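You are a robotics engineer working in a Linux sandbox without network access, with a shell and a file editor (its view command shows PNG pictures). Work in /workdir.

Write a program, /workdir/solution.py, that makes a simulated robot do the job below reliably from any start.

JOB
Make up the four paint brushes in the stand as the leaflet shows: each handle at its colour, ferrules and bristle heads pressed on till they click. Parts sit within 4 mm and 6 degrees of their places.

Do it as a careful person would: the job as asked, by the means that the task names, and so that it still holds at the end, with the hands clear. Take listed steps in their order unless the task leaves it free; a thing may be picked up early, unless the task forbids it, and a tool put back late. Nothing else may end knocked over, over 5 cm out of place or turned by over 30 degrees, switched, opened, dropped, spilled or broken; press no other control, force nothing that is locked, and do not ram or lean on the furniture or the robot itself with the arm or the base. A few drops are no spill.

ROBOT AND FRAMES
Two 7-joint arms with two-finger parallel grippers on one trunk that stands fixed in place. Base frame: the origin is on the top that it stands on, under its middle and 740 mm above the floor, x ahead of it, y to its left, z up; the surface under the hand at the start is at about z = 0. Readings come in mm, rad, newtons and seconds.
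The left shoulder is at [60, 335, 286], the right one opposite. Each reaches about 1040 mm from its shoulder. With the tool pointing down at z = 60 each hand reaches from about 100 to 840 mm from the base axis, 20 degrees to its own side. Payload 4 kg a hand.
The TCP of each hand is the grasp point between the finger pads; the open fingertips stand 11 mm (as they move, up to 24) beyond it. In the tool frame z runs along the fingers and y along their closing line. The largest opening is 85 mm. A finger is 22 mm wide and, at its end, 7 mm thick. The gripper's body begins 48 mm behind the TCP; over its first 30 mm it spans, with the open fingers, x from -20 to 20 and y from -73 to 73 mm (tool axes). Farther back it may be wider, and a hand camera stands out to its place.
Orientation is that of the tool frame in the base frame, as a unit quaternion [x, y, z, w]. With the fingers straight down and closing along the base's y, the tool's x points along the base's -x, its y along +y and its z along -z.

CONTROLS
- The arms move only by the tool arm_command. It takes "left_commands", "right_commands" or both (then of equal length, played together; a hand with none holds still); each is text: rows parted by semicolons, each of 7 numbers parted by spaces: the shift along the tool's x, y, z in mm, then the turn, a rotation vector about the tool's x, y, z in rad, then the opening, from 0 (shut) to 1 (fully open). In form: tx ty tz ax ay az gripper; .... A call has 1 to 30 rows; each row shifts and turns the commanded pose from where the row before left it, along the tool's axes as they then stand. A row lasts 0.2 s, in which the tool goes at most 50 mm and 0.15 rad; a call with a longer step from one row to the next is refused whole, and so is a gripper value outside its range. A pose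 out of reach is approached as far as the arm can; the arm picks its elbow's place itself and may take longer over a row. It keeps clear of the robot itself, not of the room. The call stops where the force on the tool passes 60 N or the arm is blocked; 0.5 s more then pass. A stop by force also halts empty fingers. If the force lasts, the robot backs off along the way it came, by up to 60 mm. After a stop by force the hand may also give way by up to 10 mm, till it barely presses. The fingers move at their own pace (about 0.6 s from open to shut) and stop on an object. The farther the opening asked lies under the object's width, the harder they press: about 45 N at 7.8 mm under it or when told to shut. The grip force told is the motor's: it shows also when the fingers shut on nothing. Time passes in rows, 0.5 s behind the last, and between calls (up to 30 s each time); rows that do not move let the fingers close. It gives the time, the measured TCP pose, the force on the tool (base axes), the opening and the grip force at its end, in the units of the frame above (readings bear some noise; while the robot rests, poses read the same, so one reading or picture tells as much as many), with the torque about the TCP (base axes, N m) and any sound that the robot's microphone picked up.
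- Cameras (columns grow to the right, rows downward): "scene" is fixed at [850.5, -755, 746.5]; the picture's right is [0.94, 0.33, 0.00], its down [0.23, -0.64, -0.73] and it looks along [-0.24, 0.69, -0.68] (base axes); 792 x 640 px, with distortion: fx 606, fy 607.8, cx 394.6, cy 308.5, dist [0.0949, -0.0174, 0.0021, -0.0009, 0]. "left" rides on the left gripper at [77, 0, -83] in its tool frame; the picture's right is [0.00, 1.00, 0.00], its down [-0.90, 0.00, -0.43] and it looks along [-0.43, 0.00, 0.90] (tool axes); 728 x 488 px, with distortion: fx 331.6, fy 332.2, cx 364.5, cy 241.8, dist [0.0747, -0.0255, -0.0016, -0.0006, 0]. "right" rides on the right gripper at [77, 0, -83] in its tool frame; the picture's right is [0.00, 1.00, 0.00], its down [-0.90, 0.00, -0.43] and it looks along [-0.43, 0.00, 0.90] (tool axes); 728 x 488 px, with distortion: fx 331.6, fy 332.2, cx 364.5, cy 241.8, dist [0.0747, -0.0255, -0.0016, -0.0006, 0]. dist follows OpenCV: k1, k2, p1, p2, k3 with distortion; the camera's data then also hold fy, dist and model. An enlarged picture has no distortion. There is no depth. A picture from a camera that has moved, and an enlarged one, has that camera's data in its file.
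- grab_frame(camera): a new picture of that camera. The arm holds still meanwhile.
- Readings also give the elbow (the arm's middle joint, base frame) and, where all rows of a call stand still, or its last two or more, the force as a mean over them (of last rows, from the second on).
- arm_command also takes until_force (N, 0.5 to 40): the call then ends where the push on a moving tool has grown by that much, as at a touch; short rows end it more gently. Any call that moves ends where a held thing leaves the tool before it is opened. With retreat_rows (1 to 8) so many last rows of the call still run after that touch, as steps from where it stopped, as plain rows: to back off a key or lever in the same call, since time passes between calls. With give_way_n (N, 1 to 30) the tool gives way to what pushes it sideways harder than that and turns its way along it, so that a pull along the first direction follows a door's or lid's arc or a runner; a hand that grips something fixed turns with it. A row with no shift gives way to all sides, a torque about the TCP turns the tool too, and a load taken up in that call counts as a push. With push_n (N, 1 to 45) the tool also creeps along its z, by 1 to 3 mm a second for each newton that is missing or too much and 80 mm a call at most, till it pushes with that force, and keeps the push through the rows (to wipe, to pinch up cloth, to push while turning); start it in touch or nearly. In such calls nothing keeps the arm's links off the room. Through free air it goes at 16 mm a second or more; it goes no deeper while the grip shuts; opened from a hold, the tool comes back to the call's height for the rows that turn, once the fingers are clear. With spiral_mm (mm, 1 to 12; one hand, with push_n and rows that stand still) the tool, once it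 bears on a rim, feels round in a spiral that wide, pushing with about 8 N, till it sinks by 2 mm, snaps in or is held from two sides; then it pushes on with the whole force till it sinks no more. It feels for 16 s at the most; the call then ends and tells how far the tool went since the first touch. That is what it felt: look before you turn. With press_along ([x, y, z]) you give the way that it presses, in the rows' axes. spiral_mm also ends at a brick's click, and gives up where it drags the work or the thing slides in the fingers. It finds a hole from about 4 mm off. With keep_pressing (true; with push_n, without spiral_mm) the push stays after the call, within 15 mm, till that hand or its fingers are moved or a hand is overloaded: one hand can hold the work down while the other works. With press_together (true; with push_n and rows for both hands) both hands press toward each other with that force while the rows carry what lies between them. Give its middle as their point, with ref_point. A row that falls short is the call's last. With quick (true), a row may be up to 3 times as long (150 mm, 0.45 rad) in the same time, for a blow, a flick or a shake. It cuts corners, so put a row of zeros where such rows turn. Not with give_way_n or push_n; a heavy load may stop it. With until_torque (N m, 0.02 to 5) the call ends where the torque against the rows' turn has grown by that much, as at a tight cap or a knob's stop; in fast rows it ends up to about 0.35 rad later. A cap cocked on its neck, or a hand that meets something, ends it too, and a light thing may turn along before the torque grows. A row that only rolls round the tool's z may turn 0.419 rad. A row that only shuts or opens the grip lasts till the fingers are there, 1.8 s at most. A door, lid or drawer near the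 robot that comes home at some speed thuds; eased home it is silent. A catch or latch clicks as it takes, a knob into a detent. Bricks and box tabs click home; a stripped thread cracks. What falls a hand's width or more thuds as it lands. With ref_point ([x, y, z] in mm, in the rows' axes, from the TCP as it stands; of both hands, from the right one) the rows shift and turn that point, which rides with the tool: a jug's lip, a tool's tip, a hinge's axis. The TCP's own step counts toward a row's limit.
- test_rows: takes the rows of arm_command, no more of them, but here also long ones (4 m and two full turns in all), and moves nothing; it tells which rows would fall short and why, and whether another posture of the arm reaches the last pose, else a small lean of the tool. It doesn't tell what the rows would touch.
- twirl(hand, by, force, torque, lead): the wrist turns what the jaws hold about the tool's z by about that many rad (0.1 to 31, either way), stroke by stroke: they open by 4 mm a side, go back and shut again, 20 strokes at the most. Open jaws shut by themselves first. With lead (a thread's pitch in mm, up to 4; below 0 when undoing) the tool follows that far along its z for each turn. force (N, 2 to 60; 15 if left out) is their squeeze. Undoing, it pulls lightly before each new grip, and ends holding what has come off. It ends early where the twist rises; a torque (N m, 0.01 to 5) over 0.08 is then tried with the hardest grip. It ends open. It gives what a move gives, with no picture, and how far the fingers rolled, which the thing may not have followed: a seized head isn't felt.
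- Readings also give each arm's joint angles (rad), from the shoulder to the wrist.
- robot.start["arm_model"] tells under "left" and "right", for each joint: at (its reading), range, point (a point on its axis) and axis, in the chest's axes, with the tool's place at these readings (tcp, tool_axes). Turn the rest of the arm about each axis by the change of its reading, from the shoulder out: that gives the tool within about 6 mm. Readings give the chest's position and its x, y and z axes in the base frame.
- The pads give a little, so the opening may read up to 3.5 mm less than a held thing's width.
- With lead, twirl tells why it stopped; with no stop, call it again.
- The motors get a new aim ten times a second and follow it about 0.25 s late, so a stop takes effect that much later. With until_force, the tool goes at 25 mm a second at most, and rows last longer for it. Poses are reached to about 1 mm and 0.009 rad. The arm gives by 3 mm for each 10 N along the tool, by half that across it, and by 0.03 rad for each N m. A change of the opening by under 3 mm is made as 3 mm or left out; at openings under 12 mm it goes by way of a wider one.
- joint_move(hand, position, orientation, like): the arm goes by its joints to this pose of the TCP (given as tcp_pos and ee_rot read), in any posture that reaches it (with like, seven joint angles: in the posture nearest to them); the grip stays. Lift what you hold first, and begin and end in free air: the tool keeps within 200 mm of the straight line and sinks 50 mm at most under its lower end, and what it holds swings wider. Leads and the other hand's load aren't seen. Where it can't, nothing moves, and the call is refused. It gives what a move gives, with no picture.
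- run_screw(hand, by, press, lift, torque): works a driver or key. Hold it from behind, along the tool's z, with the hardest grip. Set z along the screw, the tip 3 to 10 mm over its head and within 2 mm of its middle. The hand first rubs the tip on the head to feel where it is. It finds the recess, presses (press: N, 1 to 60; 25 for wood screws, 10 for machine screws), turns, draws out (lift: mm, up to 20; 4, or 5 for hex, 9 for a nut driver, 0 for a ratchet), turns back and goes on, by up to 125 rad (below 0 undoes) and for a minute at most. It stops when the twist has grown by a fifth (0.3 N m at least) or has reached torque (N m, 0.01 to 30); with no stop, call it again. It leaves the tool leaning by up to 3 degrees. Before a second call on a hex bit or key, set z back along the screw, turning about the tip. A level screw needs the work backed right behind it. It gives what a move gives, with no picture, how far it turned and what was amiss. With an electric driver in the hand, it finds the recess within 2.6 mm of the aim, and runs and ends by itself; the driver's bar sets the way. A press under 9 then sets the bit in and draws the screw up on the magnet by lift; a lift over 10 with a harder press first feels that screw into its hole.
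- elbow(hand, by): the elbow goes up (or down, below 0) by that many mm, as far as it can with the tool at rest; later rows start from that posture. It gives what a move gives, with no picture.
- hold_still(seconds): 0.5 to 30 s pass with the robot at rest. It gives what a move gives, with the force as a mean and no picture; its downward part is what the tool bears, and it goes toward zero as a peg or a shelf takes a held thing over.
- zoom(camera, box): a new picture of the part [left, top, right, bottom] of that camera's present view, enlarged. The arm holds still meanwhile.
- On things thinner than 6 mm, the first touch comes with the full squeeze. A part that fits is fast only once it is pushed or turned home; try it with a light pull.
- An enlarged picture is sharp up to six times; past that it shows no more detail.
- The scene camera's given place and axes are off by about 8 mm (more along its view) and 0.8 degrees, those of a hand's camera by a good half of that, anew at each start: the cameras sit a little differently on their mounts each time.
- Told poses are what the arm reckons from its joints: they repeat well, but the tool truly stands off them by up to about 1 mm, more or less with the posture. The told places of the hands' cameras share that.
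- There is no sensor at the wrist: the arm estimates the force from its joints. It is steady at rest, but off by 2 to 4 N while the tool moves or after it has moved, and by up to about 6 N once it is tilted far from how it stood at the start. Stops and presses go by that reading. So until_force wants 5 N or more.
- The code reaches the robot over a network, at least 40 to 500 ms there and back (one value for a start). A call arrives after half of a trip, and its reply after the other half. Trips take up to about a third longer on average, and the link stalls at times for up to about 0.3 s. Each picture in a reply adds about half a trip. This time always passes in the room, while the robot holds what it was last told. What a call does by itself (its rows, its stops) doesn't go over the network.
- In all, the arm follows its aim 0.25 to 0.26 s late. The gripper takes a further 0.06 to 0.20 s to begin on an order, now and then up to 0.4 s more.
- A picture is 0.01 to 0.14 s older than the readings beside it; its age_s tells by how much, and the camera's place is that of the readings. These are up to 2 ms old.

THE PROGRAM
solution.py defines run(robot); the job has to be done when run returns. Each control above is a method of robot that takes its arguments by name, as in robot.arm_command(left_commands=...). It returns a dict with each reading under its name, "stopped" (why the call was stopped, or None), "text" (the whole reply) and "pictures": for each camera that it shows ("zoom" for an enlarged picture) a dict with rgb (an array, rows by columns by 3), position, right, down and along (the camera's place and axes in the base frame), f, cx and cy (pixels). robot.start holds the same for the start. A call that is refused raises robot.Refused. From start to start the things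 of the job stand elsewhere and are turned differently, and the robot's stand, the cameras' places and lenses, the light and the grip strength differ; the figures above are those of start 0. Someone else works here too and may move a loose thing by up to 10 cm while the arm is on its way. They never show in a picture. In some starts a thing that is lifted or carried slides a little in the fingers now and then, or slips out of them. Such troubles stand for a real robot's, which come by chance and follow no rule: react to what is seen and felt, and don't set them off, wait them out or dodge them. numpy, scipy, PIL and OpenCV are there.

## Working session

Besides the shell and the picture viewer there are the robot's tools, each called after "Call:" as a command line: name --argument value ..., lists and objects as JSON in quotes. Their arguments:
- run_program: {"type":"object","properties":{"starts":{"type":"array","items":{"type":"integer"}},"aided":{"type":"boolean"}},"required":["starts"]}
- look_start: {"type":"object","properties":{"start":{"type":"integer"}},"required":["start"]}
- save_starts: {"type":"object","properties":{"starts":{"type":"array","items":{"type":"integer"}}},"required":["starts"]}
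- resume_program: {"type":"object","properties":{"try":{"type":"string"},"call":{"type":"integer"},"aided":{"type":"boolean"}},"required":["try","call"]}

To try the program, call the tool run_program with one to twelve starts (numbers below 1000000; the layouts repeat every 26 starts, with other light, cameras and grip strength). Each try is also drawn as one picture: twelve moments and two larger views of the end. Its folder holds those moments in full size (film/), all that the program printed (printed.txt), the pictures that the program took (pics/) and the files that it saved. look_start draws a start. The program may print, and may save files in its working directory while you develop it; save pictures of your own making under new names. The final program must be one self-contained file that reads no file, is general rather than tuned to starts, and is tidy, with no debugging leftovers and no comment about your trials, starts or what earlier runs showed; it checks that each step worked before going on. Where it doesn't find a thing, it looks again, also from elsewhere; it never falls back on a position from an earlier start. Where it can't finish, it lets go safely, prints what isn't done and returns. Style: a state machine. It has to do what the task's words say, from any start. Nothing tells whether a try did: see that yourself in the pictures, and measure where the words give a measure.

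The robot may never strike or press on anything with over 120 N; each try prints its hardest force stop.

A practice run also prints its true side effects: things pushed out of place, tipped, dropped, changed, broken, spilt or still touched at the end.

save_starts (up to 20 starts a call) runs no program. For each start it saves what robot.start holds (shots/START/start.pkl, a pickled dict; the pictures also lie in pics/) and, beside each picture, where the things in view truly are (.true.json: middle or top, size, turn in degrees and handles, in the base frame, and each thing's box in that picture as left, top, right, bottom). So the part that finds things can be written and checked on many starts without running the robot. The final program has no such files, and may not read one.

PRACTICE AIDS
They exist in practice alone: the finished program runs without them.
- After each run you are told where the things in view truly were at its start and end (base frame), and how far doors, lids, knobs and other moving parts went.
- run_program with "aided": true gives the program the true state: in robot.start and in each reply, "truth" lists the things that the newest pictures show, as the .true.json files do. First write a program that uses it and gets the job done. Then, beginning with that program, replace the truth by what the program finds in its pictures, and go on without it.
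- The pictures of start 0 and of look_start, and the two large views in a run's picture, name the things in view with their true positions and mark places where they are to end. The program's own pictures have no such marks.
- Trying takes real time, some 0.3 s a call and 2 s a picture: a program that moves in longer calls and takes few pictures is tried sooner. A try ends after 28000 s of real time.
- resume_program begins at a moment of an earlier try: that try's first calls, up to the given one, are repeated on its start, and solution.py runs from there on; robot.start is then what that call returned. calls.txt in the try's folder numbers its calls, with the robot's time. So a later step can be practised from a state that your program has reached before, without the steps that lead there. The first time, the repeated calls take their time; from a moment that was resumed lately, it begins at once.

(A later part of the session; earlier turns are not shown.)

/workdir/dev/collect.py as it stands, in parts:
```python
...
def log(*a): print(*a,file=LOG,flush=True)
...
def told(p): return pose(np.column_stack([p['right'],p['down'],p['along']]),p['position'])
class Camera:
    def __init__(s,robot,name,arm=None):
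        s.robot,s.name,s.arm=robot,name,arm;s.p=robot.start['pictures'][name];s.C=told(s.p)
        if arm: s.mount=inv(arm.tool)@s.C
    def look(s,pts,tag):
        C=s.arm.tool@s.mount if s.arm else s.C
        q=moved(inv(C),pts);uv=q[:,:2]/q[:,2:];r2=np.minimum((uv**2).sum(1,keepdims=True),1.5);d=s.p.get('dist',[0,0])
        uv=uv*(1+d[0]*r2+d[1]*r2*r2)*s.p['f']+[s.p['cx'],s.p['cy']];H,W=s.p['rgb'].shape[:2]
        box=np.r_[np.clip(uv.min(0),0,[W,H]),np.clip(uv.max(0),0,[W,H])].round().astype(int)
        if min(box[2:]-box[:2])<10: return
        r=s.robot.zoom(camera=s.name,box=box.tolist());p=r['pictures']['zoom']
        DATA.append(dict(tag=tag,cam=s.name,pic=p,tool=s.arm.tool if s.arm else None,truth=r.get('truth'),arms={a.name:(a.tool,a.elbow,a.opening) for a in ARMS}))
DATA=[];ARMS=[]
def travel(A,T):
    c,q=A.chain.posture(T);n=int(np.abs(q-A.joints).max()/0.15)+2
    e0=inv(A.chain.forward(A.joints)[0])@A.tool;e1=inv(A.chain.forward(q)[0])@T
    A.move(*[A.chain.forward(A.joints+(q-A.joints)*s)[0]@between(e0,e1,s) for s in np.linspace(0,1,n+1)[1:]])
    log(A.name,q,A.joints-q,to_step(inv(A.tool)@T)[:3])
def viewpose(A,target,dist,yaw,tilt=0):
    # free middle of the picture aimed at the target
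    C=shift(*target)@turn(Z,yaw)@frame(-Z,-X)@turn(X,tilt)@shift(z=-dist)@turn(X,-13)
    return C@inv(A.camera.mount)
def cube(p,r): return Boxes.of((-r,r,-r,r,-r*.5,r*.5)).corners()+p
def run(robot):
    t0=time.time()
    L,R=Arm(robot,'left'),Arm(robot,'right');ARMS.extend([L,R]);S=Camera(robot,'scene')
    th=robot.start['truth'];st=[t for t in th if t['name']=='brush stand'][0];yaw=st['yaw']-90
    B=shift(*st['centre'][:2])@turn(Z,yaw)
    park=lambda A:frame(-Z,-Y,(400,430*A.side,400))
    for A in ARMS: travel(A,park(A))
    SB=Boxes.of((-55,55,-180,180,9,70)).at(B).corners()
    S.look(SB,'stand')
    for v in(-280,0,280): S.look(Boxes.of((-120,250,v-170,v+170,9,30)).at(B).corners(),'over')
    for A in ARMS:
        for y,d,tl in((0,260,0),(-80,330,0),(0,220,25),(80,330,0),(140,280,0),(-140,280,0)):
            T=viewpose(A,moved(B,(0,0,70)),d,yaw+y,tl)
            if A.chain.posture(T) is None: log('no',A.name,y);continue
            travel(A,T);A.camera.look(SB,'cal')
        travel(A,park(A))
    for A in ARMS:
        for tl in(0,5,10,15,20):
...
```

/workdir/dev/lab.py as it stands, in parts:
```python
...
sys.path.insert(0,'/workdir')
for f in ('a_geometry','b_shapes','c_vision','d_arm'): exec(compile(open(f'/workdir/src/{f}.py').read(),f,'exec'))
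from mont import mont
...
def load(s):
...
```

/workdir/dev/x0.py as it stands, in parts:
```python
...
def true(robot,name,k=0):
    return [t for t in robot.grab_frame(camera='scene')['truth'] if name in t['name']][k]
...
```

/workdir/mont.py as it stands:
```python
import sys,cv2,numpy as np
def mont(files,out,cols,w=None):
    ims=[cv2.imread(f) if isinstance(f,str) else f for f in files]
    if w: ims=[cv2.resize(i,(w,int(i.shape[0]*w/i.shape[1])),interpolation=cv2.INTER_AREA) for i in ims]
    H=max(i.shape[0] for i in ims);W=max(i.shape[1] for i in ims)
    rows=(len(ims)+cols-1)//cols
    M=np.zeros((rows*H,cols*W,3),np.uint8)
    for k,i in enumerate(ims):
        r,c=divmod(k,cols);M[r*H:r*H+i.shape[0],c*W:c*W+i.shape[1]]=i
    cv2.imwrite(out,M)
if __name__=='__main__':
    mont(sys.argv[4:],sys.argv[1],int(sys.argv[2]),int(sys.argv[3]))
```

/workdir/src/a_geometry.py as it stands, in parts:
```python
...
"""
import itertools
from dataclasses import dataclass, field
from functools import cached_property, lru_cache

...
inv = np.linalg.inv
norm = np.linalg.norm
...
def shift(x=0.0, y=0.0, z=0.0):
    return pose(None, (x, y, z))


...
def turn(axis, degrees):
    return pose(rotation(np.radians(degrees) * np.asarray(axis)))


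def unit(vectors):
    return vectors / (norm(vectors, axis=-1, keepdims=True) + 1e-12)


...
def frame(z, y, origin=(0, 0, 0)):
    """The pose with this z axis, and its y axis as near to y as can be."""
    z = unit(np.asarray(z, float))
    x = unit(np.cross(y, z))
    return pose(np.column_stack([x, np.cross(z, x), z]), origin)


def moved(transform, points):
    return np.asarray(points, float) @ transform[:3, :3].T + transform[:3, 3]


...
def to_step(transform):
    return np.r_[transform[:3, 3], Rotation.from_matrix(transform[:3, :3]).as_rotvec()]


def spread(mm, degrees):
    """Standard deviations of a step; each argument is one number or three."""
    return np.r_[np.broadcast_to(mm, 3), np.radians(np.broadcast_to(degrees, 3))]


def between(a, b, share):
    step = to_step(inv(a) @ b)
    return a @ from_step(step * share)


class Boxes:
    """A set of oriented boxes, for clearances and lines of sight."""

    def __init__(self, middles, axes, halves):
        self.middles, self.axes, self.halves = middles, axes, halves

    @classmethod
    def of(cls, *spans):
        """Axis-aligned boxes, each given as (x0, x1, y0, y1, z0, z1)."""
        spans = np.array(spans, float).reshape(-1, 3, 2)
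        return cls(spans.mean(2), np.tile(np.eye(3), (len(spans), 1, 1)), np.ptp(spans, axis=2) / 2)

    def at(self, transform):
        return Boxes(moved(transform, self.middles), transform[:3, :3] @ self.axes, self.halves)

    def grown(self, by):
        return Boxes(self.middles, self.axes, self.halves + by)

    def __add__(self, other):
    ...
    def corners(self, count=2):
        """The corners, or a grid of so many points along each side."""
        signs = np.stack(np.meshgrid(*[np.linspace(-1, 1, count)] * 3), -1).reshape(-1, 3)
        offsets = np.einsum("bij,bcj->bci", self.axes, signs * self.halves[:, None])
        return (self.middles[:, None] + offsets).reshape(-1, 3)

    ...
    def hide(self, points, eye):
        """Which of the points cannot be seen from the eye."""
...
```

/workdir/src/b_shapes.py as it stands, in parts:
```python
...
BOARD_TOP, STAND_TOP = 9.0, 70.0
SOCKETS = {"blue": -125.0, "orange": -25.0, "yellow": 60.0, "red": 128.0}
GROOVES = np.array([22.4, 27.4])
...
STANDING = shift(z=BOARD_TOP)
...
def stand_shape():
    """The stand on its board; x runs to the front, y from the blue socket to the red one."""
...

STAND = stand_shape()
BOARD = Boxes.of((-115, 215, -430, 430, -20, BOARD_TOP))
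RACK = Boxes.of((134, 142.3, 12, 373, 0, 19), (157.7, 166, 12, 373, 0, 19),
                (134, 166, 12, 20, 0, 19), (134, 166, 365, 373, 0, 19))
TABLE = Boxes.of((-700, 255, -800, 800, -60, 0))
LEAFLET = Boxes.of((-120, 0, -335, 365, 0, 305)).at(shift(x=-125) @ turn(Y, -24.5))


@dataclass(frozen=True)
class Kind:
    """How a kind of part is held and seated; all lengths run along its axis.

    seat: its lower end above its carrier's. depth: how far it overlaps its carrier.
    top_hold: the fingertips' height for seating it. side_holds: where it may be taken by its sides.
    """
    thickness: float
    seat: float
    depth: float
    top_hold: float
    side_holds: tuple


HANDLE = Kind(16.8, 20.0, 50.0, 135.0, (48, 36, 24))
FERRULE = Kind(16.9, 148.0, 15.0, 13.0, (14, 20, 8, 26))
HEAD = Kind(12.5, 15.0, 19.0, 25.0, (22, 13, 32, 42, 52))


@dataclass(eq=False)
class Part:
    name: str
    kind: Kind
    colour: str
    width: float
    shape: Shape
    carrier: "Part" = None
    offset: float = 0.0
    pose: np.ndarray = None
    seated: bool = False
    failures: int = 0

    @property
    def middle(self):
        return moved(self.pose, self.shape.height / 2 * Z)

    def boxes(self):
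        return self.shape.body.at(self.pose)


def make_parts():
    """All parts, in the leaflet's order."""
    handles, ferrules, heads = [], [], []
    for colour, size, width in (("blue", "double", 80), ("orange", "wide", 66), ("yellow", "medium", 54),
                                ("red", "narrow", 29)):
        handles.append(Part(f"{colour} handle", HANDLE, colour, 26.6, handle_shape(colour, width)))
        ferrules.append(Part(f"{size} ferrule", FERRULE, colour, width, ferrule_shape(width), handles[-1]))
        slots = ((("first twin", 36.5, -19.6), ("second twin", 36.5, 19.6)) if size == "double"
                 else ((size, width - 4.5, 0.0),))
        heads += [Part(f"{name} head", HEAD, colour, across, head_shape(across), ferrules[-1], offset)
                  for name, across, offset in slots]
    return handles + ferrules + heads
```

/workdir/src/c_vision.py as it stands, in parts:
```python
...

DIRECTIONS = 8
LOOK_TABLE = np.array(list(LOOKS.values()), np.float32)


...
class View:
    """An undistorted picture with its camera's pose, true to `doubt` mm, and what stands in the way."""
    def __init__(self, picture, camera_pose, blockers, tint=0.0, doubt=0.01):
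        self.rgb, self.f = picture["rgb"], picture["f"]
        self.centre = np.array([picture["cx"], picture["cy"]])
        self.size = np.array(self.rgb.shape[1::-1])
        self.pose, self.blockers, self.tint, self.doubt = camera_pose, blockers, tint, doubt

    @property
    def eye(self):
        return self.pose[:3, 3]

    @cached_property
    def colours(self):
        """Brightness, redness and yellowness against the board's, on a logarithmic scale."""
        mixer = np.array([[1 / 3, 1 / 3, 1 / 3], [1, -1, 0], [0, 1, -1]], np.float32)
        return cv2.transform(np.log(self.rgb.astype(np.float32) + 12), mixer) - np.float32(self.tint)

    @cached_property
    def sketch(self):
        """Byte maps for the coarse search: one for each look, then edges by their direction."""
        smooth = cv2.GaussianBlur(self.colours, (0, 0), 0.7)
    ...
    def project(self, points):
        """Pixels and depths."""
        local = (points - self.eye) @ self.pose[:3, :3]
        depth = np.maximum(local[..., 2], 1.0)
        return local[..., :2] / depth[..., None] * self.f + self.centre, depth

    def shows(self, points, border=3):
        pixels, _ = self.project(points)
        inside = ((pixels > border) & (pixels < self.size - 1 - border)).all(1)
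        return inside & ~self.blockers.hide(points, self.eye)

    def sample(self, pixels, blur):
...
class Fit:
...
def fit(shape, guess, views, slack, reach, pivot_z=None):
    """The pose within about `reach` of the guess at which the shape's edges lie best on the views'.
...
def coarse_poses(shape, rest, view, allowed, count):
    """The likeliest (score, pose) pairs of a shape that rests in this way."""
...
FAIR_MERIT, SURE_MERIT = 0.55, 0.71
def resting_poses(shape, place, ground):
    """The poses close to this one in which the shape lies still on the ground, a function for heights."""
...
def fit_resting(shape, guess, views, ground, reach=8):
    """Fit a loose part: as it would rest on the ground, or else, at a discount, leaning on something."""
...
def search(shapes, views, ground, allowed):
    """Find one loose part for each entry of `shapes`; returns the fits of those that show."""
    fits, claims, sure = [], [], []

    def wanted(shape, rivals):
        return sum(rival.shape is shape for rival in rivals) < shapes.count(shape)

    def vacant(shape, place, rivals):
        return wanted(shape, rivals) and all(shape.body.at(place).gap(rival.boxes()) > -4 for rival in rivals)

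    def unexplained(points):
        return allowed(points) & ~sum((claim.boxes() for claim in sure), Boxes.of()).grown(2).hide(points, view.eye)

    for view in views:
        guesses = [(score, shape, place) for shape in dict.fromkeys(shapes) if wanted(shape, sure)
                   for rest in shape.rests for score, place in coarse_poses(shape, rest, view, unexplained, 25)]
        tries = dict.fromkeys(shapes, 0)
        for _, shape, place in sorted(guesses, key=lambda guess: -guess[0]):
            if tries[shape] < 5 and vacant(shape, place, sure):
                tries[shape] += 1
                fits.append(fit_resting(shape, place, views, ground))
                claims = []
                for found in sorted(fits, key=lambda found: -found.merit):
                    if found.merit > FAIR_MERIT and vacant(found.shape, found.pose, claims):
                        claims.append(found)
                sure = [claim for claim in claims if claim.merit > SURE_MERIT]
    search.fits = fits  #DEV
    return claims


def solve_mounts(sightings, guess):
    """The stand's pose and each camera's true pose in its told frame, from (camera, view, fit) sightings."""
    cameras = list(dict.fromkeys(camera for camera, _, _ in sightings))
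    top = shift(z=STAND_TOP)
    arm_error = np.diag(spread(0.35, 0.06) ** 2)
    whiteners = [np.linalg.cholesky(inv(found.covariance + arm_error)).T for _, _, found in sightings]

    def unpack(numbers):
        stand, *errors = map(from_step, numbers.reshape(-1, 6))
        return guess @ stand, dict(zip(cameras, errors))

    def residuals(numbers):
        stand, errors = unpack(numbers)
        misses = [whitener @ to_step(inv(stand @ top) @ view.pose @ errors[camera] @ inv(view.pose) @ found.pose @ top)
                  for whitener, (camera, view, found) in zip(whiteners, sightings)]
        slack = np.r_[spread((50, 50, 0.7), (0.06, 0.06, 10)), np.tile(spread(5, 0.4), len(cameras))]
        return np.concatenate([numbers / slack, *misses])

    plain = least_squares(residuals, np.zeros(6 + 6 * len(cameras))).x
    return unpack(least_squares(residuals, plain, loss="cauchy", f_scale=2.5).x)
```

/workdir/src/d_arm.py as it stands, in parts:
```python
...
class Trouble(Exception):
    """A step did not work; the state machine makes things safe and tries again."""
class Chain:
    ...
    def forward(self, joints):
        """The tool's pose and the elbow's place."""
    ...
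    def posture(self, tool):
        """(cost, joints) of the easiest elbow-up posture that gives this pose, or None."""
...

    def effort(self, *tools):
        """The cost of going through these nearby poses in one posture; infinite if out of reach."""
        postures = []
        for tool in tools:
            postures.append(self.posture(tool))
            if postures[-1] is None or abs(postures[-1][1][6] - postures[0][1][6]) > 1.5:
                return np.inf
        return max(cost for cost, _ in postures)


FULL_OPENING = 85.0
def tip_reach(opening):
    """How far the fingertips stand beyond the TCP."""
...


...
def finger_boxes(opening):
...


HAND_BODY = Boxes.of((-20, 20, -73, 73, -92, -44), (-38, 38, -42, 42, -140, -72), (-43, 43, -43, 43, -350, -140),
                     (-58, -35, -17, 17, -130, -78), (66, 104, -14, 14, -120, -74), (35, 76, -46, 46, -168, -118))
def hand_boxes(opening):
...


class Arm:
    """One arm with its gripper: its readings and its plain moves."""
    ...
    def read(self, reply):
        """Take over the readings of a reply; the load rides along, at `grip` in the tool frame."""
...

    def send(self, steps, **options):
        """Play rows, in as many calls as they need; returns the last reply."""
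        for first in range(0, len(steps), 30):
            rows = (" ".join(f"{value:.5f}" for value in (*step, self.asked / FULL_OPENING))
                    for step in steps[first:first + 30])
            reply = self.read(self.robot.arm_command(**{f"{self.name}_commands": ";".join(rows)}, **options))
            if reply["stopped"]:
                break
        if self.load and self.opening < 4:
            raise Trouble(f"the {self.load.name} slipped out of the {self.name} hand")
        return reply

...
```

View /workdir/m1.png

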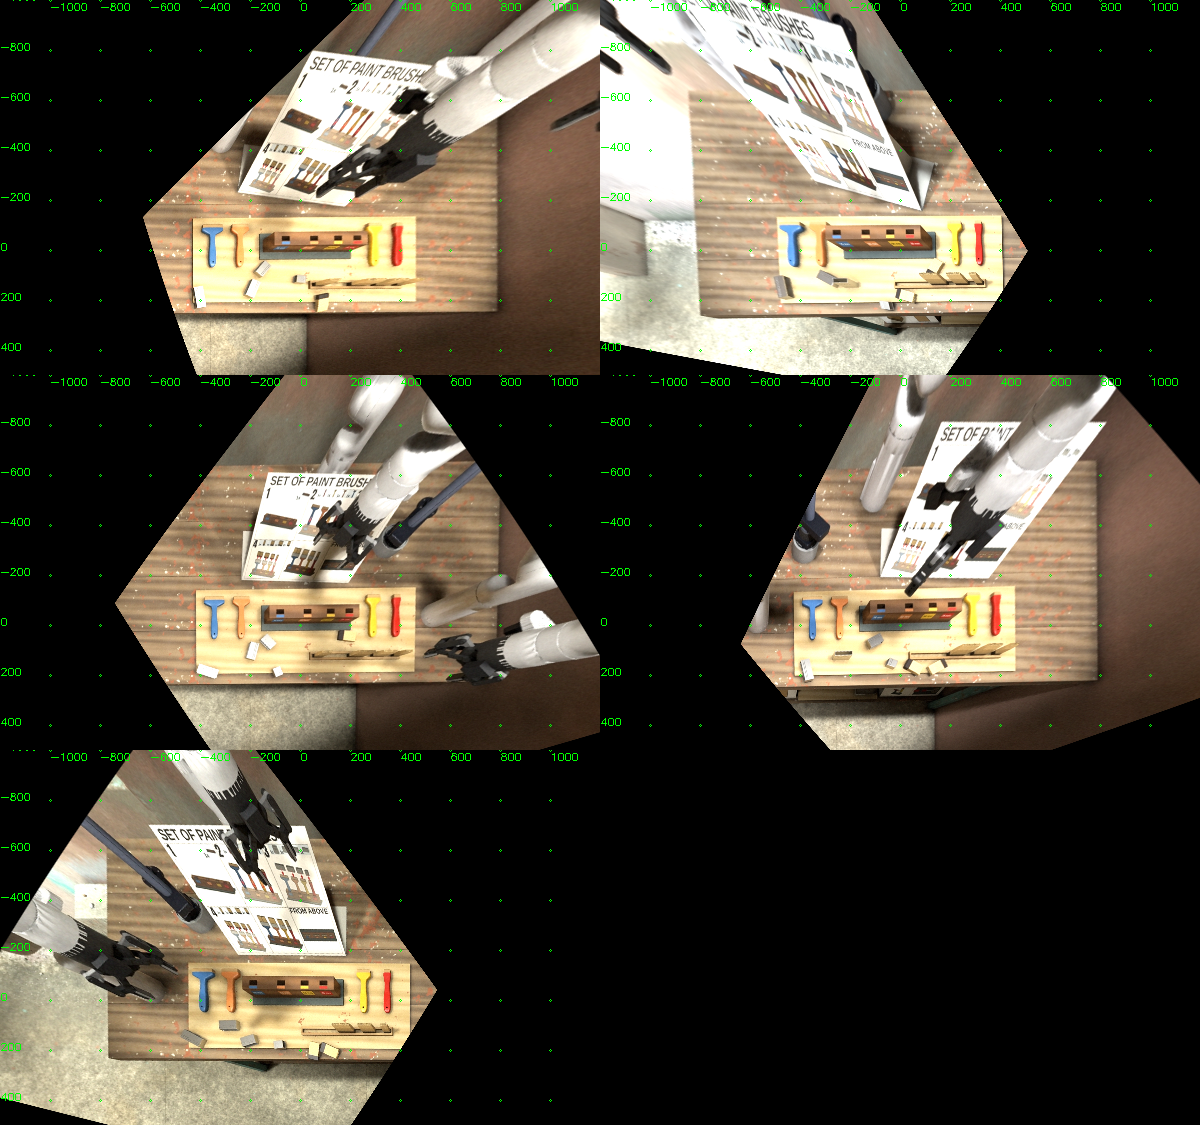

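```bash
cd /workdir && python - <<'EOF'
s=open('/workdir/src/b_shapes.py').read()
s=s.replace('''TABLE = Boxes.of((-700, 255, -800, 800, -60, 0))
LEAFLET = Boxes.of((-120, 0, -335, 365, 0, 305)).at(shift(x=-125) @ turn(Y, -24.5))
''','''TABLE = Boxes.of((-630, 255, -780, 780, -60, 0))
WALLS = Boxes.of((-800, -650, -900, 900, 0, 1200), (-800, 600, 780, 900, 0, 1200))
LEAFLET_ZONE = Boxes.of((-200, 0, -335, 365, 0, 305)).at(shift(x=-125) @ turn(Y, -24.5))
ROBOT_BASE = Boxes.of((-80, 70, -70, 70, 0, 1200), (5, 115, 280, 390, 0, 330), (5, 115, -390, -280, 0, 330))
''')
s=s.replace('''STAND = stand_shape()
''','''# The fixed things, in the board's frame, which is the stand's too; only the robot's base is in its own.
STAND = stand_shape()
''')
a=s.index('@dataclass(frozen=True)\nclass Kind');b=s.index('def make_parts')
s=s[:a]+'''@dataclass(frozen=True)
class Kind:
    """How a kind of part is held and seated; but for the thickness, all lengths run along its axis.

    seat: its lower end above its carrier's. depth: how far it overlaps its carrier.
    top_holds: the fingertips' heights for seating it. side_holds: where to take it by its sides.
    """
    thickness: float
    seat: float
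    depth: float
    top_holds: tuple
    side_holds: tuple


HANDLE = Kind(16.8, 20.0, 50.0, (135,), (46, 34, 22))
FERRULE = Kind(16.9, 148.0, 15.0, (13, 20), (15, 8, 23))
HEAD = Kind(12.5, 15.0, 19.0, (25, 31), (24, 11, 35, 46, 56))


@dataclass(eq=False)
class Part:
    """pose is None while the part is not found. grooves sums up the signs that it is the right way up."""
    name: str
    kind: Kind
    colour: str
    width: float
    shape: Shape
    carrier: "Part" = None
    offset: float = 0.0
    pose: np.ndarray = None
    grooves: float = 0.0
    seated: bool = False
    failures: int = 0

    @property
    def middle(self):
        return moved(self.pose, self.shape.height / 2 * Z)

    @property
    def level(self):
        """The height of its lower end in the finished brush."""
        return self.kind.seat + (self.carrier.level if self.carrier else 0)

    def boxes(self):
        return self.shape.body.at(self.pose)


'''+s[b:]
open('/workdir/src/b_shapes.py','w').write(s)

s=open('/workdir/src/c_vision.py').read()
s=s.replace('''        self.pose, self.blockers, self.tint, self.doubt = camera_pose, blockers, tint, doubt
''','''        self.pose, self.blockers, self.doubt = camera_pose, blockers, doubt
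        self.colours = cv2.transform(np.log(self.rgb.astype(np.float32) + 12), COLOUR_AXES) - np.float32(tint)
        self.tint = tint  #DEV

    def behind(self, boxes):
        """The same view with more things in the way."""
        view = copy.copy(self)
        view.blockers += boxes
        return view
''')
a=s.index('    @cached_property\n    def colours');b=s.index('    @cached_property\n    def sketch')
s=s[:a]+s[b:]
s=s.replace('DIRECTIONS = 8\n','DIRECTIONS = 8\nCOLOUR_AXES = np.array([[1 / 3, 1 / 3, 1 / 3], [1, -1, 0], [0, 1, -1]], np.float32)\n')
s=s.replace('''    def vacant(shape, place, rivals):
        return wanted(shape, rivals) and all(shape.body.at(place).gap(rival.boxes()) > -4 for rival in rivals)
''','''    def vacant(shape, place, rivals):
        return wanted(shape, rivals) and all(shape.body.at(place).gap(rival.boxes()) > -4 for rival in rivals)

    def not_smaller(shape):
        return [claim for claim in sure if claim.shape.body.halves[-1, 0] >= shape.body.halves[-1, 0]
                or claim.shape.height != shape.height]
''').replace("if tries[shape] < 5 and vacant(shape, place, sure):","if tries[shape] < 6 and vacant(shape, place, not_smaller(shape)):")
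s=s.replace('''def solve_mounts''','''def groove_sign(shape, place, views):
    """Above 0 if a ferrule shows its two grooves at its top end, below 0 if at the other."""
    xs = np.linspace(-0.8, 0.8, 17) * shape.body.halves[0, 0]
    zs = np.r_[GROOVES, shape.height - GROOVES][:, None] + np.linspace(-2.4, 2.4, 17)
    total = 0.0
    for view in views:
        eye = moved(inv(place), view.eye) - shape.height / 2 * Z
        face = np.sign(eye[1]) * shape.body.halves[0, 1]
        points = moved(place, np.stack(np.broadcast_arrays(xs[:, None, None], face, zs), -1))
        columns = view.shows(points[:, :, 8].reshape(-1, 3)).reshape(len(xs), -1).all(1)
        if abs(unit(eye)[1]) > 0.25 and columns.sum() >= 3:
            brightness = view.sample(view.project(points[columns])[0], 0.6)[..., 0].mean(0)
            ridges = np.abs(2 * brightness[:, 5:-5] - brightness[:, :-10] - brightness[:, 10:]).max(1)
            top, bottom = ridges[:2].min(), ridges[2:].min()
            total += (top - bottom) / (top + bottom + 0.05)
    return total


def sight_stand(view):
    """The stand's fit in one view, or None."""
    guesses = coarse_poses(STAND, STAND.rests[0], view, lambda points: norm(points, axis=1) < 1100, 3)
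    fits = [fit(STAND, guess, [view], spread(8, 1), 12, STAND_TOP) for _, guess in guesses]
    fits = [found for found in fits if found.share > 0.55 and found.colour > 0.4 and found.seen > 400]
    return max(fits, key=lambda found: found.matched, default=None)


def solve_mounts''')
s=s.rstrip()+'''


class Camera:
    """A camera, fixed or on an arm. error is its true pose in its told frame; tint is the board's colour in it."""

    def __init__(self, robot, name, arm=None):
        self.robot, self.name, self.arm = robot, name, arm
        self.lens = robot.start["pictures"][name]
        self.mount = inv(self.carrier) @ self.told_pose(self.lens)
        self.error = np.eye(4)
        self.tint = np.array([5.1, 0.14, 0.31])

    @staticmethod
    def told_pose(picture):
        return frame(picture["along"], picture["down"], picture["position"])

    @property
    def carrier(self):
        return self.arm.tool if self.arm else np.eye(4)

    @property
    def pose(self):
        return self.carrier @ self.mount @ self.error

    def look(self, blockers, points=None, doubt=0.01):
        """A view of the points, or of all that the camera takes in; None if they hardly show."""
        size = np.array(self.lens["rgb"].shape[1::-1])
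        low, high = np.zeros(2), size
        if points is not None:
            local = moved(inv(self.pose), points)
            slopes = local[:, :2] / np.maximum(local[:, 2:], 1)
            square = np.minimum((slopes ** 2).sum(1, keepdims=True), 1.8)
            stretch = 1 + self.lens["dist"][0] * square + self.lens["dist"][1] * square ** 2
            pixels = slopes * stretch * self.lens["f"] + (self.lens["cx"], self.lens["cy"])
            if (((pixels > 0) & (pixels < size)).all(1) & ~blockers.hide(points, self.pose[:3, 3])).mean() < 0.15:
                return None
            low, high = np.maximum(pixels.min(0) - 8, 0), np.minimum(pixels.max(0) + 8, size)
        reply = self.robot.zoom(camera=self.name, box=[int(value) for value in (*low, *high)])
        dev_picture(self, reply)  #DEV
        picture = reply["pictures"]["zoom"]
        return View(picture, self.told_pose(picture) @ self.error, blockers, self.tint, doubt)

'''
open('/workdir/src/c_vision.py','w').write(s)
s=open('/workdir/src/a_geometry.py').read()
s=s.replace("import itertools\nfrom dataclasses import dataclass, field\n","import copy\nimport itertools\nfrom dataclasses import dataclass\nfrom enum import Enum, auto\n")
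s=s.replace('''def between(''','''def distance(a, b):
    """How far two poses lie apart, in mm and degrees."""
    step = to_step(inv(a) @ b)
    return np.array([norm(step[:3]), np.degrees(norm(step[3:]))])


def between(''')
s=s.replace('''    def at(self, transform):''','''    @classmethod
    def union(cls, sets):
        return sum(sets, cls.of())

    def at(self, transform):''')
open('/workdir/src/a_geometry.py','w').write(s)
s=open('/workdir/src/c_vision.py').read()
s=s.replace("sum((claim.boxes() for claim in sure), Boxes.of())","Boxes.union(claim.boxes() for claim in sure)")
open('/workdir/src/c_vision.py','w').write(s)
EOF
cat > src/e_bench.py <<'EOF'

# ---------------------------------------------------------------- what is known of the bench

HALF_ROLL = turn(Z, 180)


class Bench:
    """The arms, the cameras and where everything was last seen."""

    def __init__(self, robot):
        self.arms = [Arm(robot, "left"), Arm(robot, "right")]
        self.scene = Camera(robot, "scene")
        self.cameras = [arm.camera for arm in self.arms] + [self.scene]
        self.parts = make_parts()
        self.board = self.stand = None

    def other(self, arm):
        return self.arms[arm is self.arms[0]]

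    def loose_parts(self):
        return [part for part in self.parts if not part.seated and all(arm.load is not part for arm in self.arms)]

    def place_of(self, part):
        """Where the part belongs when its brush stands straight."""
        return self.stand @ shift(0, SOCKETS[part.colour] + part.offset, part.level) @ turn(Z, 90)

    def seat_of(self, part):
        """Where the part sits home as its carrier now stands."""
        return part.carrier.pose @ shift(part.offset, 0, part.kind.seat) if part.carrier else self.place_of(part)

    def supports(self):
        return (TABLE + BOARD + RACK).at(self.board) + STAND.body.at(self.stand)

    def furniture(self):
        """What the arms' links must clear; until the stand is found, that is anything low."""
        if self.board is None:
            return Boxes.of((120, 1100, -900, 900, 0, 280))
        return LEAFLET_ZONE.at(self.board) + self.supports()

    def part_boxes(self, *but):
        return Boxes.union(part.boxes() for part in self.parts if part.pose is not None and part not in but)

    def obstacles(self, *but):
        """What a hand must clear, the other arm and the given parts aside."""
        walls = Boxes.of() if self.board is None else WALLS.at(self.board)
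        return self.furniture() + walls + ROBOT_BASE + self.part_boxes(*but)

    def ground(self, points):
        boxes = self.supports()
        local = np.einsum("pbi,bij->pbj", points[:, None] - boxes.middles, boxes.axes)
        over = (np.abs(local[..., :2]) < boxes.halves[:, :2]).all(2)
        return (over * (points[:, 2:] - local[..., 2] + boxes.halves[:, 2])).max(1)

    def on_table(self, points):
        front, along, _ = moved(inv(self.board), points).T
        return (front > -190) & (front < 270) & (np.abs(along) < 600)

    def look(self, camera, region=None, doubt=0.01):
        """One camera's view of a region, given as boxes."""
        blockers = Boxes.union(arm.own_blockers() if arm is camera.arm else arm.boxes() for arm in self.arms)
        if self.board is not None:
            blockers += (RACK.grown(-0.7) + LEAFLET_ZONE).at(self.board) + STAND.core.at(self.stand)
        return camera.look(blockers, region and region.corners(4), doubt)

    def views(self, region, arm=None, count=2):
        """Views of a region: the working arm's, which is trusted most, and those of other cameras."""
        views = []
        for camera in sorted(self.cameras, key=lambda camera: (camera.arm is not arm, camera.arm is not None)):
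            if len(views) < count and (view := self.look(camera, region, 0.2 if arm and camera.arm is arm else 0.9)):
                views.append(view)
        return views

    def past_others(self, views, *parts):
        """The views with all parts but these counted as in the way."""
        return [view.behind(self.part_boxes(*parts).grown(-0.8)) for view in views]

    def note_grooves(self, part, views):
        """Turn a ferrule's pose over if its grooves show at the other end."""
        if part.kind is FERRULE:
            part.grooves += groove_sign(part.shape, part.pose, views)
            if part.grooves < 0:
                part.pose, part.grooves = part.pose @ shift(z=part.shape.height) @ turn(Y, 180), -part.grooves

    def track(self, part, views, reach=7):
        """Renew a loose part's pose, or forget it if the part is no longer there."""
        views = self.past_others(views, part)
        found = fit_resting(part.shape, part.pose, views, self.ground, reach)
        dev_fit("track", part, found, views)  #DEV
        part.pose = found.pose if found.merit > FAIR_MERIT else None
        if part.pose is not None:
            self.note_grooves(part, views)
        return part.pose is not None

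    def refresh(self, views):
        """Check the loose parts that the views show well, and search for those that are missing."""
        for part in self.loose_parts():
            if part.pose is not None:
                clear = [view for view in self.past_others(views, part)
                         if view.shows(part.boxes().grown(-2).corners(3)).mean() > 0.7]
                if clear and fit(part.shape, part.pose, clear, spread(0.7, 1), 3).merit < FAIR_MERIT + 0.05:
                    self.track(part, views)
        missing = [part for part in self.loose_parts() if part.pose is None]
        views = [view.behind(self.part_boxes().grown(1)) for view in views]
        for found in search([part.shape for part in missing], views, self.ground, self.on_table):
            if found.boxes().gap(self.part_boxes()) > -4:
                part = next(part for part in missing if part.shape is found.shape and part.pose is None)
                part.pose, part.grooves = found.pose, 0.1
                dev_fit("found", part, found, views)  #DEV
                self.note_grooves(part, views)

    def measure_grip(self, arm, views):
        """Renew where the load sits in the fingers; it may have slid or swung about the closing line."""
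        part = arm.load
        views = self.past_others(views, part)
        pads = shift(z=tip_reach(arm.opening) - 7)
        closing = np.abs(arm.grip[1, :3]) > 0.7
        slack = spread(np.where(closing, 0.4, 3.0), np.where(closing, 4.0, 0.6))
        pivot_z = (inv(arm.grip) @ pads)[2, 3]
        fits = []
        for swing in (0, -7, 7, -15, 15, -25, 25, -37, 37, -50, 50):
            guess = arm.tool @ pads @ turn(Y, swing) @ inv(pads) @ arm.grip
            fits.append(fit(part.shape, guess, views, slack, 8, pivot_z))
            best = max(fits, key=lambda found: found.share)
            if swing >= 0 and best.share > 0.6 - swing / 200:
                break
        dev_fit("grip", part, best, views)  #DEV
        if best.share < 0.3:
            raise Trouble(f"the {part.name} does not show in the {arm.name} hand")
        part.pose = best.pose
        self.note_grooves(part, views)
        arm.grip = inv(arm.tool) @ part.pose

    def measure_seated(self, part, views):
        """Renew the poses of a brush's parts from this one; the brush can lean in its socket."""
        found = fit(part.shape, self.place_of(part), self.past_others(views, part), spread(0.7, (1.5, 1.5, 2.5)), 8,
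                    pivot_z=45 - part.level)
        dev_fit("seated", part, found, self.past_others(views, part))  #DEV
        if found.share < 0.3:
            return False
        lean = found.pose @ inv(self.place_of(part))
        for mate in self.parts:
            if mate.seated and mate.colour == part.colour:
                mate.pose = lean @ self.place_of(mate)
        return True

EOF
cat > src/f_planner.py <<'EOF'

# ---------------------------------------------------------------- planning

CLEARANCE = 25.0


@dataclass
class Hold:
    """A way to hold a part: the tool's pose in the part's frame, and the width between the pads."""
    cost: float
    tool: np.ndarray
    width: float


@dataclass
class Grasp:
    """A hold for one arm, with the opening to come in with and the way back to where the tips are clear."""
    cost: float
    arm: Arm
    part: Part
    hold: Hold
    opening: float
    standoff: float

    def tool(self, back=0.0):
        return self.part.pose @ self.hold.tool @ shift(z=-back)


def cheapest(options, extra_cost):
    """The (total cost, option) that is least; options are (cost, ...) tuples. None if none will do."""
    best = None
    for option in sorted(options, key=lambda option: option[0]):
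        if best and option[0] >= best[0] - 0.35:
            break
        total = option[0] + extra_cost(*option[1:])
        if total < (best[0] if best else np.inf):
            best = (total, *option[1:])
    return best


def holds_at(cost, point, down, closing, width, tilts, beyond):
    """Holds that tilt about the closing line through a point, the tips `beyond(tilt)` past it."""
    return [Hold(cost + (tilt / 25) ** 2, shift(*point) @ turn(closing, tilt) @ frame(down, side * closing)
                 @ shift(z=beyond(np.radians(tilt)) - tip_reach(width)), width)
            for tilt in tilts for side in (1, -1)]


def top_holds(part):
    """Holds by the faces from the top end: the ones for seating a part."""
    return [hold for k, height in enumerate(part.kind.top_holds)
            for hold in holds_at(k, (height + 9) * Z, -Z, Y, part.kind.thickness, range(-32, 33, 8), lambda tilt: 9)]


def resting_holds(part):
    """The holds in which a part can be lifted from where it rests."""
    kind, height = part.kind, part.shape.height
    up = max((X, Y, Z, -X, -Y, -Z), key=lambda axis: part.pose[2, :3] @ axis)
    if up[2] > 0:
        return top_holds(part)
    if up[2] < 0:
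        return holds_at(0, 10 * Z, Z, X, part.width, (-35, -20, 20, 35), lambda tilt: 8)
    if up[0]:
        return holds_at(0, up * (part.width / 2 - 10) + 6 * Z, -up, Y, kind.thickness, range(-30, 31, 15), lambda tilt: 8)
    places = [(0.4 * k, z * Z, X, part.width) for k, z in enumerate(kind.side_holds)]
    if kind is not HANDLE:
        length = 34 if kind is FERRULE else 67
        places += [(abs(x) / 30, x * X + height / 2 * Z, Z, length) for x in np.array([0, -1, 1]) * (part.width / 2 - 11)]
    return [hold for cost, point, closing, width in places for gap in (2.0, 4.5)
            for hold in holds_at(cost + 0.3 * (gap - 2), point, -up, closing, width, range(-54, 55, 9),
                                 lambda tilt: (kind.thickness / 2 - gap - 11 * abs(np.sin(tilt))) / np.cos(tilt))]


def is_top_hold(tool):
    return tool[2, 2] < -0.7 and abs(tool[1, 1]) > 0.9


def standoff(part, hold):
    """How far back along the tool the fingertips are clear of the part."""
    return tip_reach(hold.width) + 14 - part.shape.body.at(inv(hold.tool)).corners()[:, 2].min()


class Planner:
    """Chooses grasps, meeting places and ways that the arms can reach and that touch nothing."""

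    def __init__(self, bench):
        self.bench = bench

    def arm_boxes(self, arm, tool):
        """The room that an arm takes with its tool at this pose."""
        _, joints = arm.chain.posture(tool)
        return hand_boxes(FULL_OPENING).at(tool) + arm.chain.links(tool, arm.chain.forward(joints)[1])

    def free_effort(self, arm, tool, obstacles):
        """The cost of a pose in free air."""
        effort = arm.chain.effort(tool)
        return effort if effort < np.inf and hand_boxes(FULL_OPENING).at(tool).gap(obstacles) > CLEARANCE else np.inf

    def hover(self, part):
        """Where a held part is measured before it is seated: above its place, and aside so as not to hide it."""
        return self.bench.place_of(part) @ shift(0, 24 if part.carrier else 0, part.kind.depth + 14)

    def seating(self, arm, part, tool):
        """(cost, roll) of the better of the two ways round to seat a part held in a top hold, or None."""
        place, obstacles = self.bench.place_of(part), self.bench.obstacles(part)

        def effort(roll):
            if hand_boxes(part.kind.thickness).at(place @ roll @ tool).gap(obstacles) < 0.8:
                return np.inf
            return arm.chain.effort(place @ shift(z=-15) @ roll @ tool, self.hover(part) @ shift(z=20) @ roll @ tool)

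        return cheapest([(0, np.eye(4)), (0, HALF_ROLL)], effort) if is_top_hold(tool) else None

    def takeovers(self, taker, part, hold):
        """(cost, hold) for each way in which the taker can take a held part over and seat it."""
        giver = hand_boxes(hold.width).at(hold.tool) + finger_boxes(round(min(hold.width + 12, 85))).at(hold.tool)
        options = []
        for top in top_holds(part):
            gap = hand_boxes(top.width + 14).at(top.tool).gap(giver)
            if gap > 1.2 and HAND_BODY.at(top.tool).gap(giver) > 4 and (seating := self.seating(taker, part, top.tool)):
                options.append((top.cost + seating[0] + max(0, 3 - gap), top))
        return options

    def opening_for(self, part, hold, obstacles):
        """(cost, opening) with which the fingers get round the part best, or None."""
        tool = part.pose @ hold.tool
        supports = self.bench.supports()

        def crowding(opening):
            swept = hand_boxes(hold.width).at(tool) + Boxes.union(
                hand_boxes(opening).at(tool @ shift(z=-back)) for back in (0, 20, 45))
            if swept.gap(supports) < 0.9 or (gap := swept.at(shift(z=5)).gap(obstacles)) < 0.9:
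                return np.inf
            return 0.5 * max(0, 5 - gap)

        return cheapest([(cost, min(hold.width + play, FULL_OPENING)) for cost, play in ((0, 16), (0.5, 9), (1.2, 5))],
                        crowding)

    def grasp(self, part, direct, obstacles=None, near=None):
        """The best grasp of a resting part; if direct, one from which it can be seated without a set-down."""
        obstacles = obstacles or self.bench.obstacles(part)

        def effort(arm, hold):
            tool = part.pose @ hold.tool
            cost = arm.chain.effort(tool, tool @ shift(z=-standoff(part, hold) - 25), shift(z=35) @ tool)
            if cost == np.inf or not (opening := self.opening_for(part, hold, obstacles)):
                return np.inf
            if direct and is_top_hold(hold.tool):
                cost += (self.seating(arm, part, hold.tool) or [np.inf])[0]
            elif direct:
                cost += min((cost for cost, _ in self.takeovers(self.bench.other(arm), part, hold)), default=np.inf)
            return cost + opening[0]

        def detour(arm, hold):
            if not near:
                return 0.0
            return 2.0 if arm is not near else min(2.0, distance(near.tool, part.pose @ hold.tool)[1] / 20)

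        best = cheapest([(hold.cost + detour(arm, hold), arm, hold)
                         for arm in self.bench.arms for hold in resting_holds(part)], effort)
        if not best:
            return None
        cost, arm, hold = best
        return Grasp(cost, arm, part, hold, self.opening_for(part, hold, obstacles)[1], standoff(part, hold))

    def meeting(self, giver, part, hold):
        """(cost, the part's pose, the taker's hold) for a hand-over, low above the board if it can be; or None."""
        bench, taker = self.bench, self.bench.other(giver)
        obstacles = bench.obstacles(part)
        wish = moved(inv(bench.board), (part.middle + bench.place_of(part)[:3, 3]) / 2)[1]
        spots = [(height / 90 + abs(along - wish) / 400 + abs(front - 100) / 100, moved(bench.board, (front, along, height)))
                 for front in (100, 140, 30) for along in range(-240, 241, 80) for height in (105, 150, 220, 320)]
        turns = [(abs(yaw) / 90 + abs(pitch) / 60 + lean / 60, turn(Z, yaw) @ turn(Y, -lean) @ turn(X, pitch))
                 for yaw in range(-66, 67, 22) for pitch in (0, -20, 20) for lean in (0, 20, 40)]
        options = []
        for cost, top in sorted(self.takeovers(taker, part, hold), key=lambda option: option[0])[:2]:
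            ways = hold.tool[:3, 2], top.tool[:3, 2]
            facing = frame(-Z, taker.side * Y) @ inv(frame(ways[0] + ways[1], ways[0] - ways[1], part.shape.height / 2 * Z))
            options += [(cost + spot_cost + turn_cost, spot, turned, facing, top)
                        for spot_cost, spot in spots for turn_cost, turned in turns]

        def effort(spot, turned, facing, top):
            place, cost, links = shift(*spot) @ turned @ facing, 0.0, []
            for arm, held in ((taker, top), (giver, hold)):
                tools = place @ held.tool, place @ held.tool @ shift(z=-standoff(part, held) - 25)
                cost += arm.chain.effort(*tools)
                if cost == np.inf or Boxes.union(hand_boxes(held.width + 14).at(tool) for tool in tools).gap(obstacles) < 18:
                    return np.inf
                links.append(arm.chain.links(*arm.chain.forward(arm.chain.posture(tools[0])[1])))
            clear = min(part.shape.body.at(place).gap(obstacles), links[0].gap(links[1]) - 30,
                        (links[0] + links[1]).gap(bench.furniture()))
            return cost if clear > 18 else np.inf

        best = cheapest(options, effort)
        return best and (best[0], shift(*best[1]) @ best[2] @ best[3], best[4])

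    def set_down_pose(self, arm, part, tool):
        """A free place on the board for a held part, if possible one from which it can be seated; or None."""
        bench = self.bench
        obstacles, others = bench.obstacles(part), bench.part_boxes(part) + RACK.at(bench.board) + STAND.body.at(bench.stand)
        rests = [rest.pose @ roll for rest in part.shape.rests for roll in (np.eye(4), HALF_ROLL)]
        if part.kind is FERRULE:
            rests.append(STANDING @ shift(z=part.shape.height) @ turn(X, 180))
        rest = min(rests, key=lambda rest: (rest @ tool)[2, 2] - 0.45 * abs(rest[2, 1]))
        rest = shift(*-moved(rest, part.shape.height / 2 * Z)[:2]) @ rest
        hand = hand_boxes(min(arm.opening + 12, FULL_OPENING)).at(tool)

        def effort(place):
            if part.shape.body.at(place).gap(others) < 12 or hand.at(shift(z=6) @ place).gap(obstacles) < 4:
                return np.inf
            cost = arm.chain.effort(place @ tool, shift(z=50) @ place @ tool, place @ tool @ shift(z=-70))
            if cost < np.inf:
                grasp = self.grasp(replace(part, pose=place), True, obstacles)
                cost += grasp.cost / 3 if grasp else 6
            return cost

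        places = [bench.board @ shift(front, along) @ turn(Z, yaw) @ rest
                  for front in (92, 130, 20) for along in range(-300, 301, 50) for yaw in range(0, 360, 45)]
        best = cheapest([(norm(place[:2, 3] - (560, 0)) / 100 + distance(place, part.pose)[1] / 200, place)
                         for place in places], effort)
        return best and best[1]

    def viewpoint(self, arm, target, range_, yaw, tilts):
        """A tool pose from which the hand's camera has the target in the free middle of its picture, or None."""
        aim = self.bench.board @ shift(*target) @ turn(Z, yaw) @ frame(-Z, -X)
        inward = unit(np.cross(Z, arm.chain.shoulder - aim[:3, 3])) @ aim[:3, :3]
        options = [(abs(tilt - tilts[0]) / 15, aim @ turn(inward, tilt) @ shift(z=-range_) @ turn(X, -13) @ inv(arm.camera.mount))
                   for tilt in tilts]
        obstacles = self.bench.obstacles()
        best = cheapest(options, lambda tool: self.free_effort(arm, tool, obstacles))
        return best and best[1]

    def parking(self, arm, keep_clear):
        """A pose aside from which the hand's camera sees the stand and which leaves the scene camera's view free."""
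        bench = self.bench
        target = moved(bench.stand, 150 * Z)
        watched = Boxes.of((-10, 10, -170, 170, 70, 250), (-80, 220, -400, 380, 10, 40)).at(bench.board).corners(5)
        obstacles = bench.obstacles(arm.load) + Boxes.of((-80, 200, -250, 250, 0, 700)).at(bench.board)
        options = []
        for eye in itertools.product((240, 330, 420, 510, 600), np.array((300, 380, 460, 540)) * arm.side, (440,)):
            outward = unit((eye - target) * (1, 1, 0))
            down = unit(-Z - 0.35 * outward)
            for roll in (0, -40, 40):
                tool = frame(down, np.cross(down, outward), eye) @ turn(Z, roll) @ shift(*-arm.camera.mount[:3, 3])
                options.append((norm(eye - target) / 300 + abs(roll) / 80, tool))

        def effort(tool):
            cost = self.free_effort(arm, tool, obstacles)
            if cost == np.inf or (boxes := self.arm_boxes(arm, tool)).gap(keep_clear, 100) < 80:
                return np.inf
            return cost + 12 * boxes.hide(watched, bench.scene.pose[:3, 3]).mean()

        best = cheapest(options, effort)
        return best and best[1]

    def route(self, arm, goal):
        """Tool poses along a way in joint space that keeps clear of everything, or None."""
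        bench, chain = self.bench, arm.chain
        start, end = arm.joints, chain.posture(goal)[1]
        errors = inv(chain.forward(start)[0]) @ arm.tool, inv(chain.forward(end)[0]) @ goal
        other = bench.other(arm).boxes()
        obstacles, furniture = bench.obstacles(arm.load) + other, bench.furniture() + other
        hand = hand_boxes(arm.opening) + (arm.load.shape.body.at(arm.grip) if arm.load else Boxes.of())
        ends = np.array([arm.tool[:3, 3], goal[:3, 3]])

        def clearance(tool, elbow):
            gap = min(hand.at(tool).gap(obstacles), chain.links(tool, elbow).gap(furniture))
            if arm.load:
                gap = min(gap, 230 - moved(inv(bench.board), tool[:3, 3])[0])
            return gap

        def tools_along(stops):
            marks = np.r_[0, np.abs(np.diff(stops, axis=0) * (1.5, 1.5, 1, 1.3, 1, 1, 0.5)).max(1).cumsum()] + 1e-6
            shares = np.linspace(0, 1, int(marks[-1] / 0.07) + 3)[1:]
            tools = []
            for share in shares:
                tool, elbow = chain.forward([np.interp(share * marks[-1], marks, column) for column in stops.T])
                tools.append(tool @ between(*errors, share))
                needed = min(CLEARANCE, (at_ends + 0.2 * norm(ends - tool[:3, 3], axis=1)).min())
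                if clearance(tools[-1], elbow) < needed:
                    return None
            return tools

        at_ends = np.array([clearance(arm.tool, chain.forward(start)[1]), clearance(goal, chain.forward(end)[1])])
        at_ends = np.minimum(at_ends - 3, 0.7 * at_ends)
        random = np.random.default_rng(0)
        lift = -np.eye(7)[1] * chain.signs[1]
        low, high = chain.limits[:, 0] + 0.15, chain.limits[:, 1] - 0.1
        low[[3, 5]] = 0.35
        ways = [np.array([start, end])]
        for scatter in np.linspace(0, 0.45, 240):
            shares = np.sort(random.choice((0, 0, 0.3, 0.5, 0.7, 1, 1), 2))[:, None]
            vias = start + shares * (end - start) + random.uniform(0, 0.55, (2, 1)) * lift
            vias += scatter * random.normal(size=(2, 7)) * (1, 0.3, 0, 1, 0, 0.7, 0.7)
            ways.append(np.array([start, *np.clip(vias, low, high), end]))
        ways.sort(key=lambda way: norm(np.diff(way, axis=0)[:, :6], axis=1).sum())
        return next(filter(None, map(tools_along, ways)), None)

EOF
sed -i 's/^from dataclasses import dataclass$/from dataclasses import dataclass, replace/' src/a_geometry.py
python - <<'EOF'
s=open('/workdir/src/d_arm.py').read()
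s=s.replace('''    def send(self''','''    def own_blockers(self):
        """The pieces of the hand that its own camera has in front of it."""
        return (finger_boxes(int(self.opening + 1.5)) + Boxes.of((-20, 20, -73, 73, -92, -44))).at(self.tool)

    def send(self''')
s=s.replace('''    def effort(self, *tools):''','''    def effort(self, *tools):''')
open('/workdir/src/d_arm.py','w').write(s)
EOF
sed -i "s/'c_vision','d_arm')/'c_vision','d_arm','e_bench','f_planner')/" dev/lab.py
cat >> dev/lab.py <<'EOF'
def dev_reply(*a): pass
def dev_fit(*a): pass
def dev_picture(*a): pass
def truth_bench(s):
    class R: start=pickle.load(open(f'/workdir/shots/{s}/start.pkl','rb'))
    b=Bench(R);th={}
    for f in glob.glob(f'/workdir/shots/{s}/pics/*.true.json'):
        for t in json.load(open(f))['things']: th[t['name'],tuple(t['centre'])]=t
    th=list(th.values());t=[t for t in th if t['name']=='brush stand'][0]
    b.board=b.stand=shift(*t['centre'][:2])@turn(Z,t['yaw']-90)
    for p in b.parts:
        c=[t for t in th if all(w in t['name'] for w in p.name.split()[-2:])]
        if not c: continue
        t=c[0];th.remove(t);h=p.shape.height/2
        T=shift(*t['centre'])@turn(Z,t['yaw']+180*(p.kind is HANDLE))@turn(X,t['tilt'])@shift(z=-h)
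        p.pose=min(resting_poses(p.shape,T,b.ground),key=lambda T:abs(p.shape.body.at(T).corners()[:,2].max()-t['foot_top_z'][1]))
    return b
EOF
cat > dev/t10.py <<'EOF'
exec(open('/workdir/dev/lab.py').read())
for s in map(int,sys.argv[1:]):
    b=truth_bench(s);P=Planner(b);out=[];t0=time.time()
    for p in b.parts:
        if p.pose is None: out.append(p.name+' unseen');p.pose=b.place_of(p);p.seated=True;continue
        g=P.grasp(p,True);txt=''
        if not g:
            g=P.grasp(p,False)
            if g:
                g.arm.opening=g.hold.width;T=P.set_down_pose(g.arm,p,g.hold.tool);txt='SHIFT %.1f '%g.cost
                if T is None: txt+='NOPLACE';g=None
                else: p.pose=T;g=P.grasp(p,True)
        if g:
            txt+='%s%.1f'%(g.arm.name[0],g.cost)
            if not is_top_hold(g.hold.tool):
                m=P.meeting(g.arm,p,g.hold);txt+=' m%.1f z%d'%(m[0],moved(m[1],Z*p.shape.height/2)[2]) if m else ' NOMEET'
        else: txt+='NONE %s'%moved(inv(b.board),p.middle).round()
        if s<3 or not g or g.cost>3.5 or 'S' in txt or 'NO' in txt: out.append(p.name[:2]+p.name.split()[-1][:2]+' '+txt)
        p.pose=b.place_of(p);p.seated=True
    print(s,'%.0fs'%(time.time()-t0),*out,sep=' | ',flush=True)
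EOF
export OPENBLAS_NUM_THREADS=1; timeout 500 python dev/t10.py 0 2 4 > o1.txt & timeout 500 python dev/t10.py 1 3 5; wait; cat o1.txt
```

```text
1 | 14s | blha r0.1 m1.4 z105 | orha r0.1 m1.6 z105 | yeha l0.1 m1.6 z105 | reha l0.4 m2.1 z105 | dofe r1.2 m2.5 z105 | wife r2.5 m2.9 z105 | mefe r1.2 | nafe SHIFT 1.8 r1.2 m2.6 z105 | fihe l3.2 m1.6 z105 | sehe l0.3 m1.5 z105 | wihe l0.2 | mehe l0.3 | nahe l0.3
3 | 6s
5 | 8s | sehe r3.9 m1.5 z105
0 | 6s | blha r0.1 m1.3 z105 | orha r0.1 m1.5 z105 | yeha l0.1 m1.6 z105 | reha l0.1 m1.7 z105 | dofe r1.2 m2.5 z105 | wife r1.3 m2.6 z105 | mefe r1.5 m2.5 z105 | nafe l1.2 m2.5 z105 | fihe l0.3 | sehe l0.7 m1.6 z105 | wihe l0.2 | mehe l0.2 | nahe l0.3
2 | 7s | blha r0.1 m1.5 z105 | orha r0.1 m1.5 z105 | yeha r0.0 m2.2 z105 | reha r0.1 m2.4 z150 | dofe l5.5 m2.5 z105 | wife r1.1 m2.6 z105 | mefe r1.1 m2.9 z105 | nafe r1.2 m3.0 z105 | fihe r0.3 | sehe r2.4 m1.9 z105 | wihe l0.2 | mehe r0.3 | nahe r0.4
4 | 9s
```

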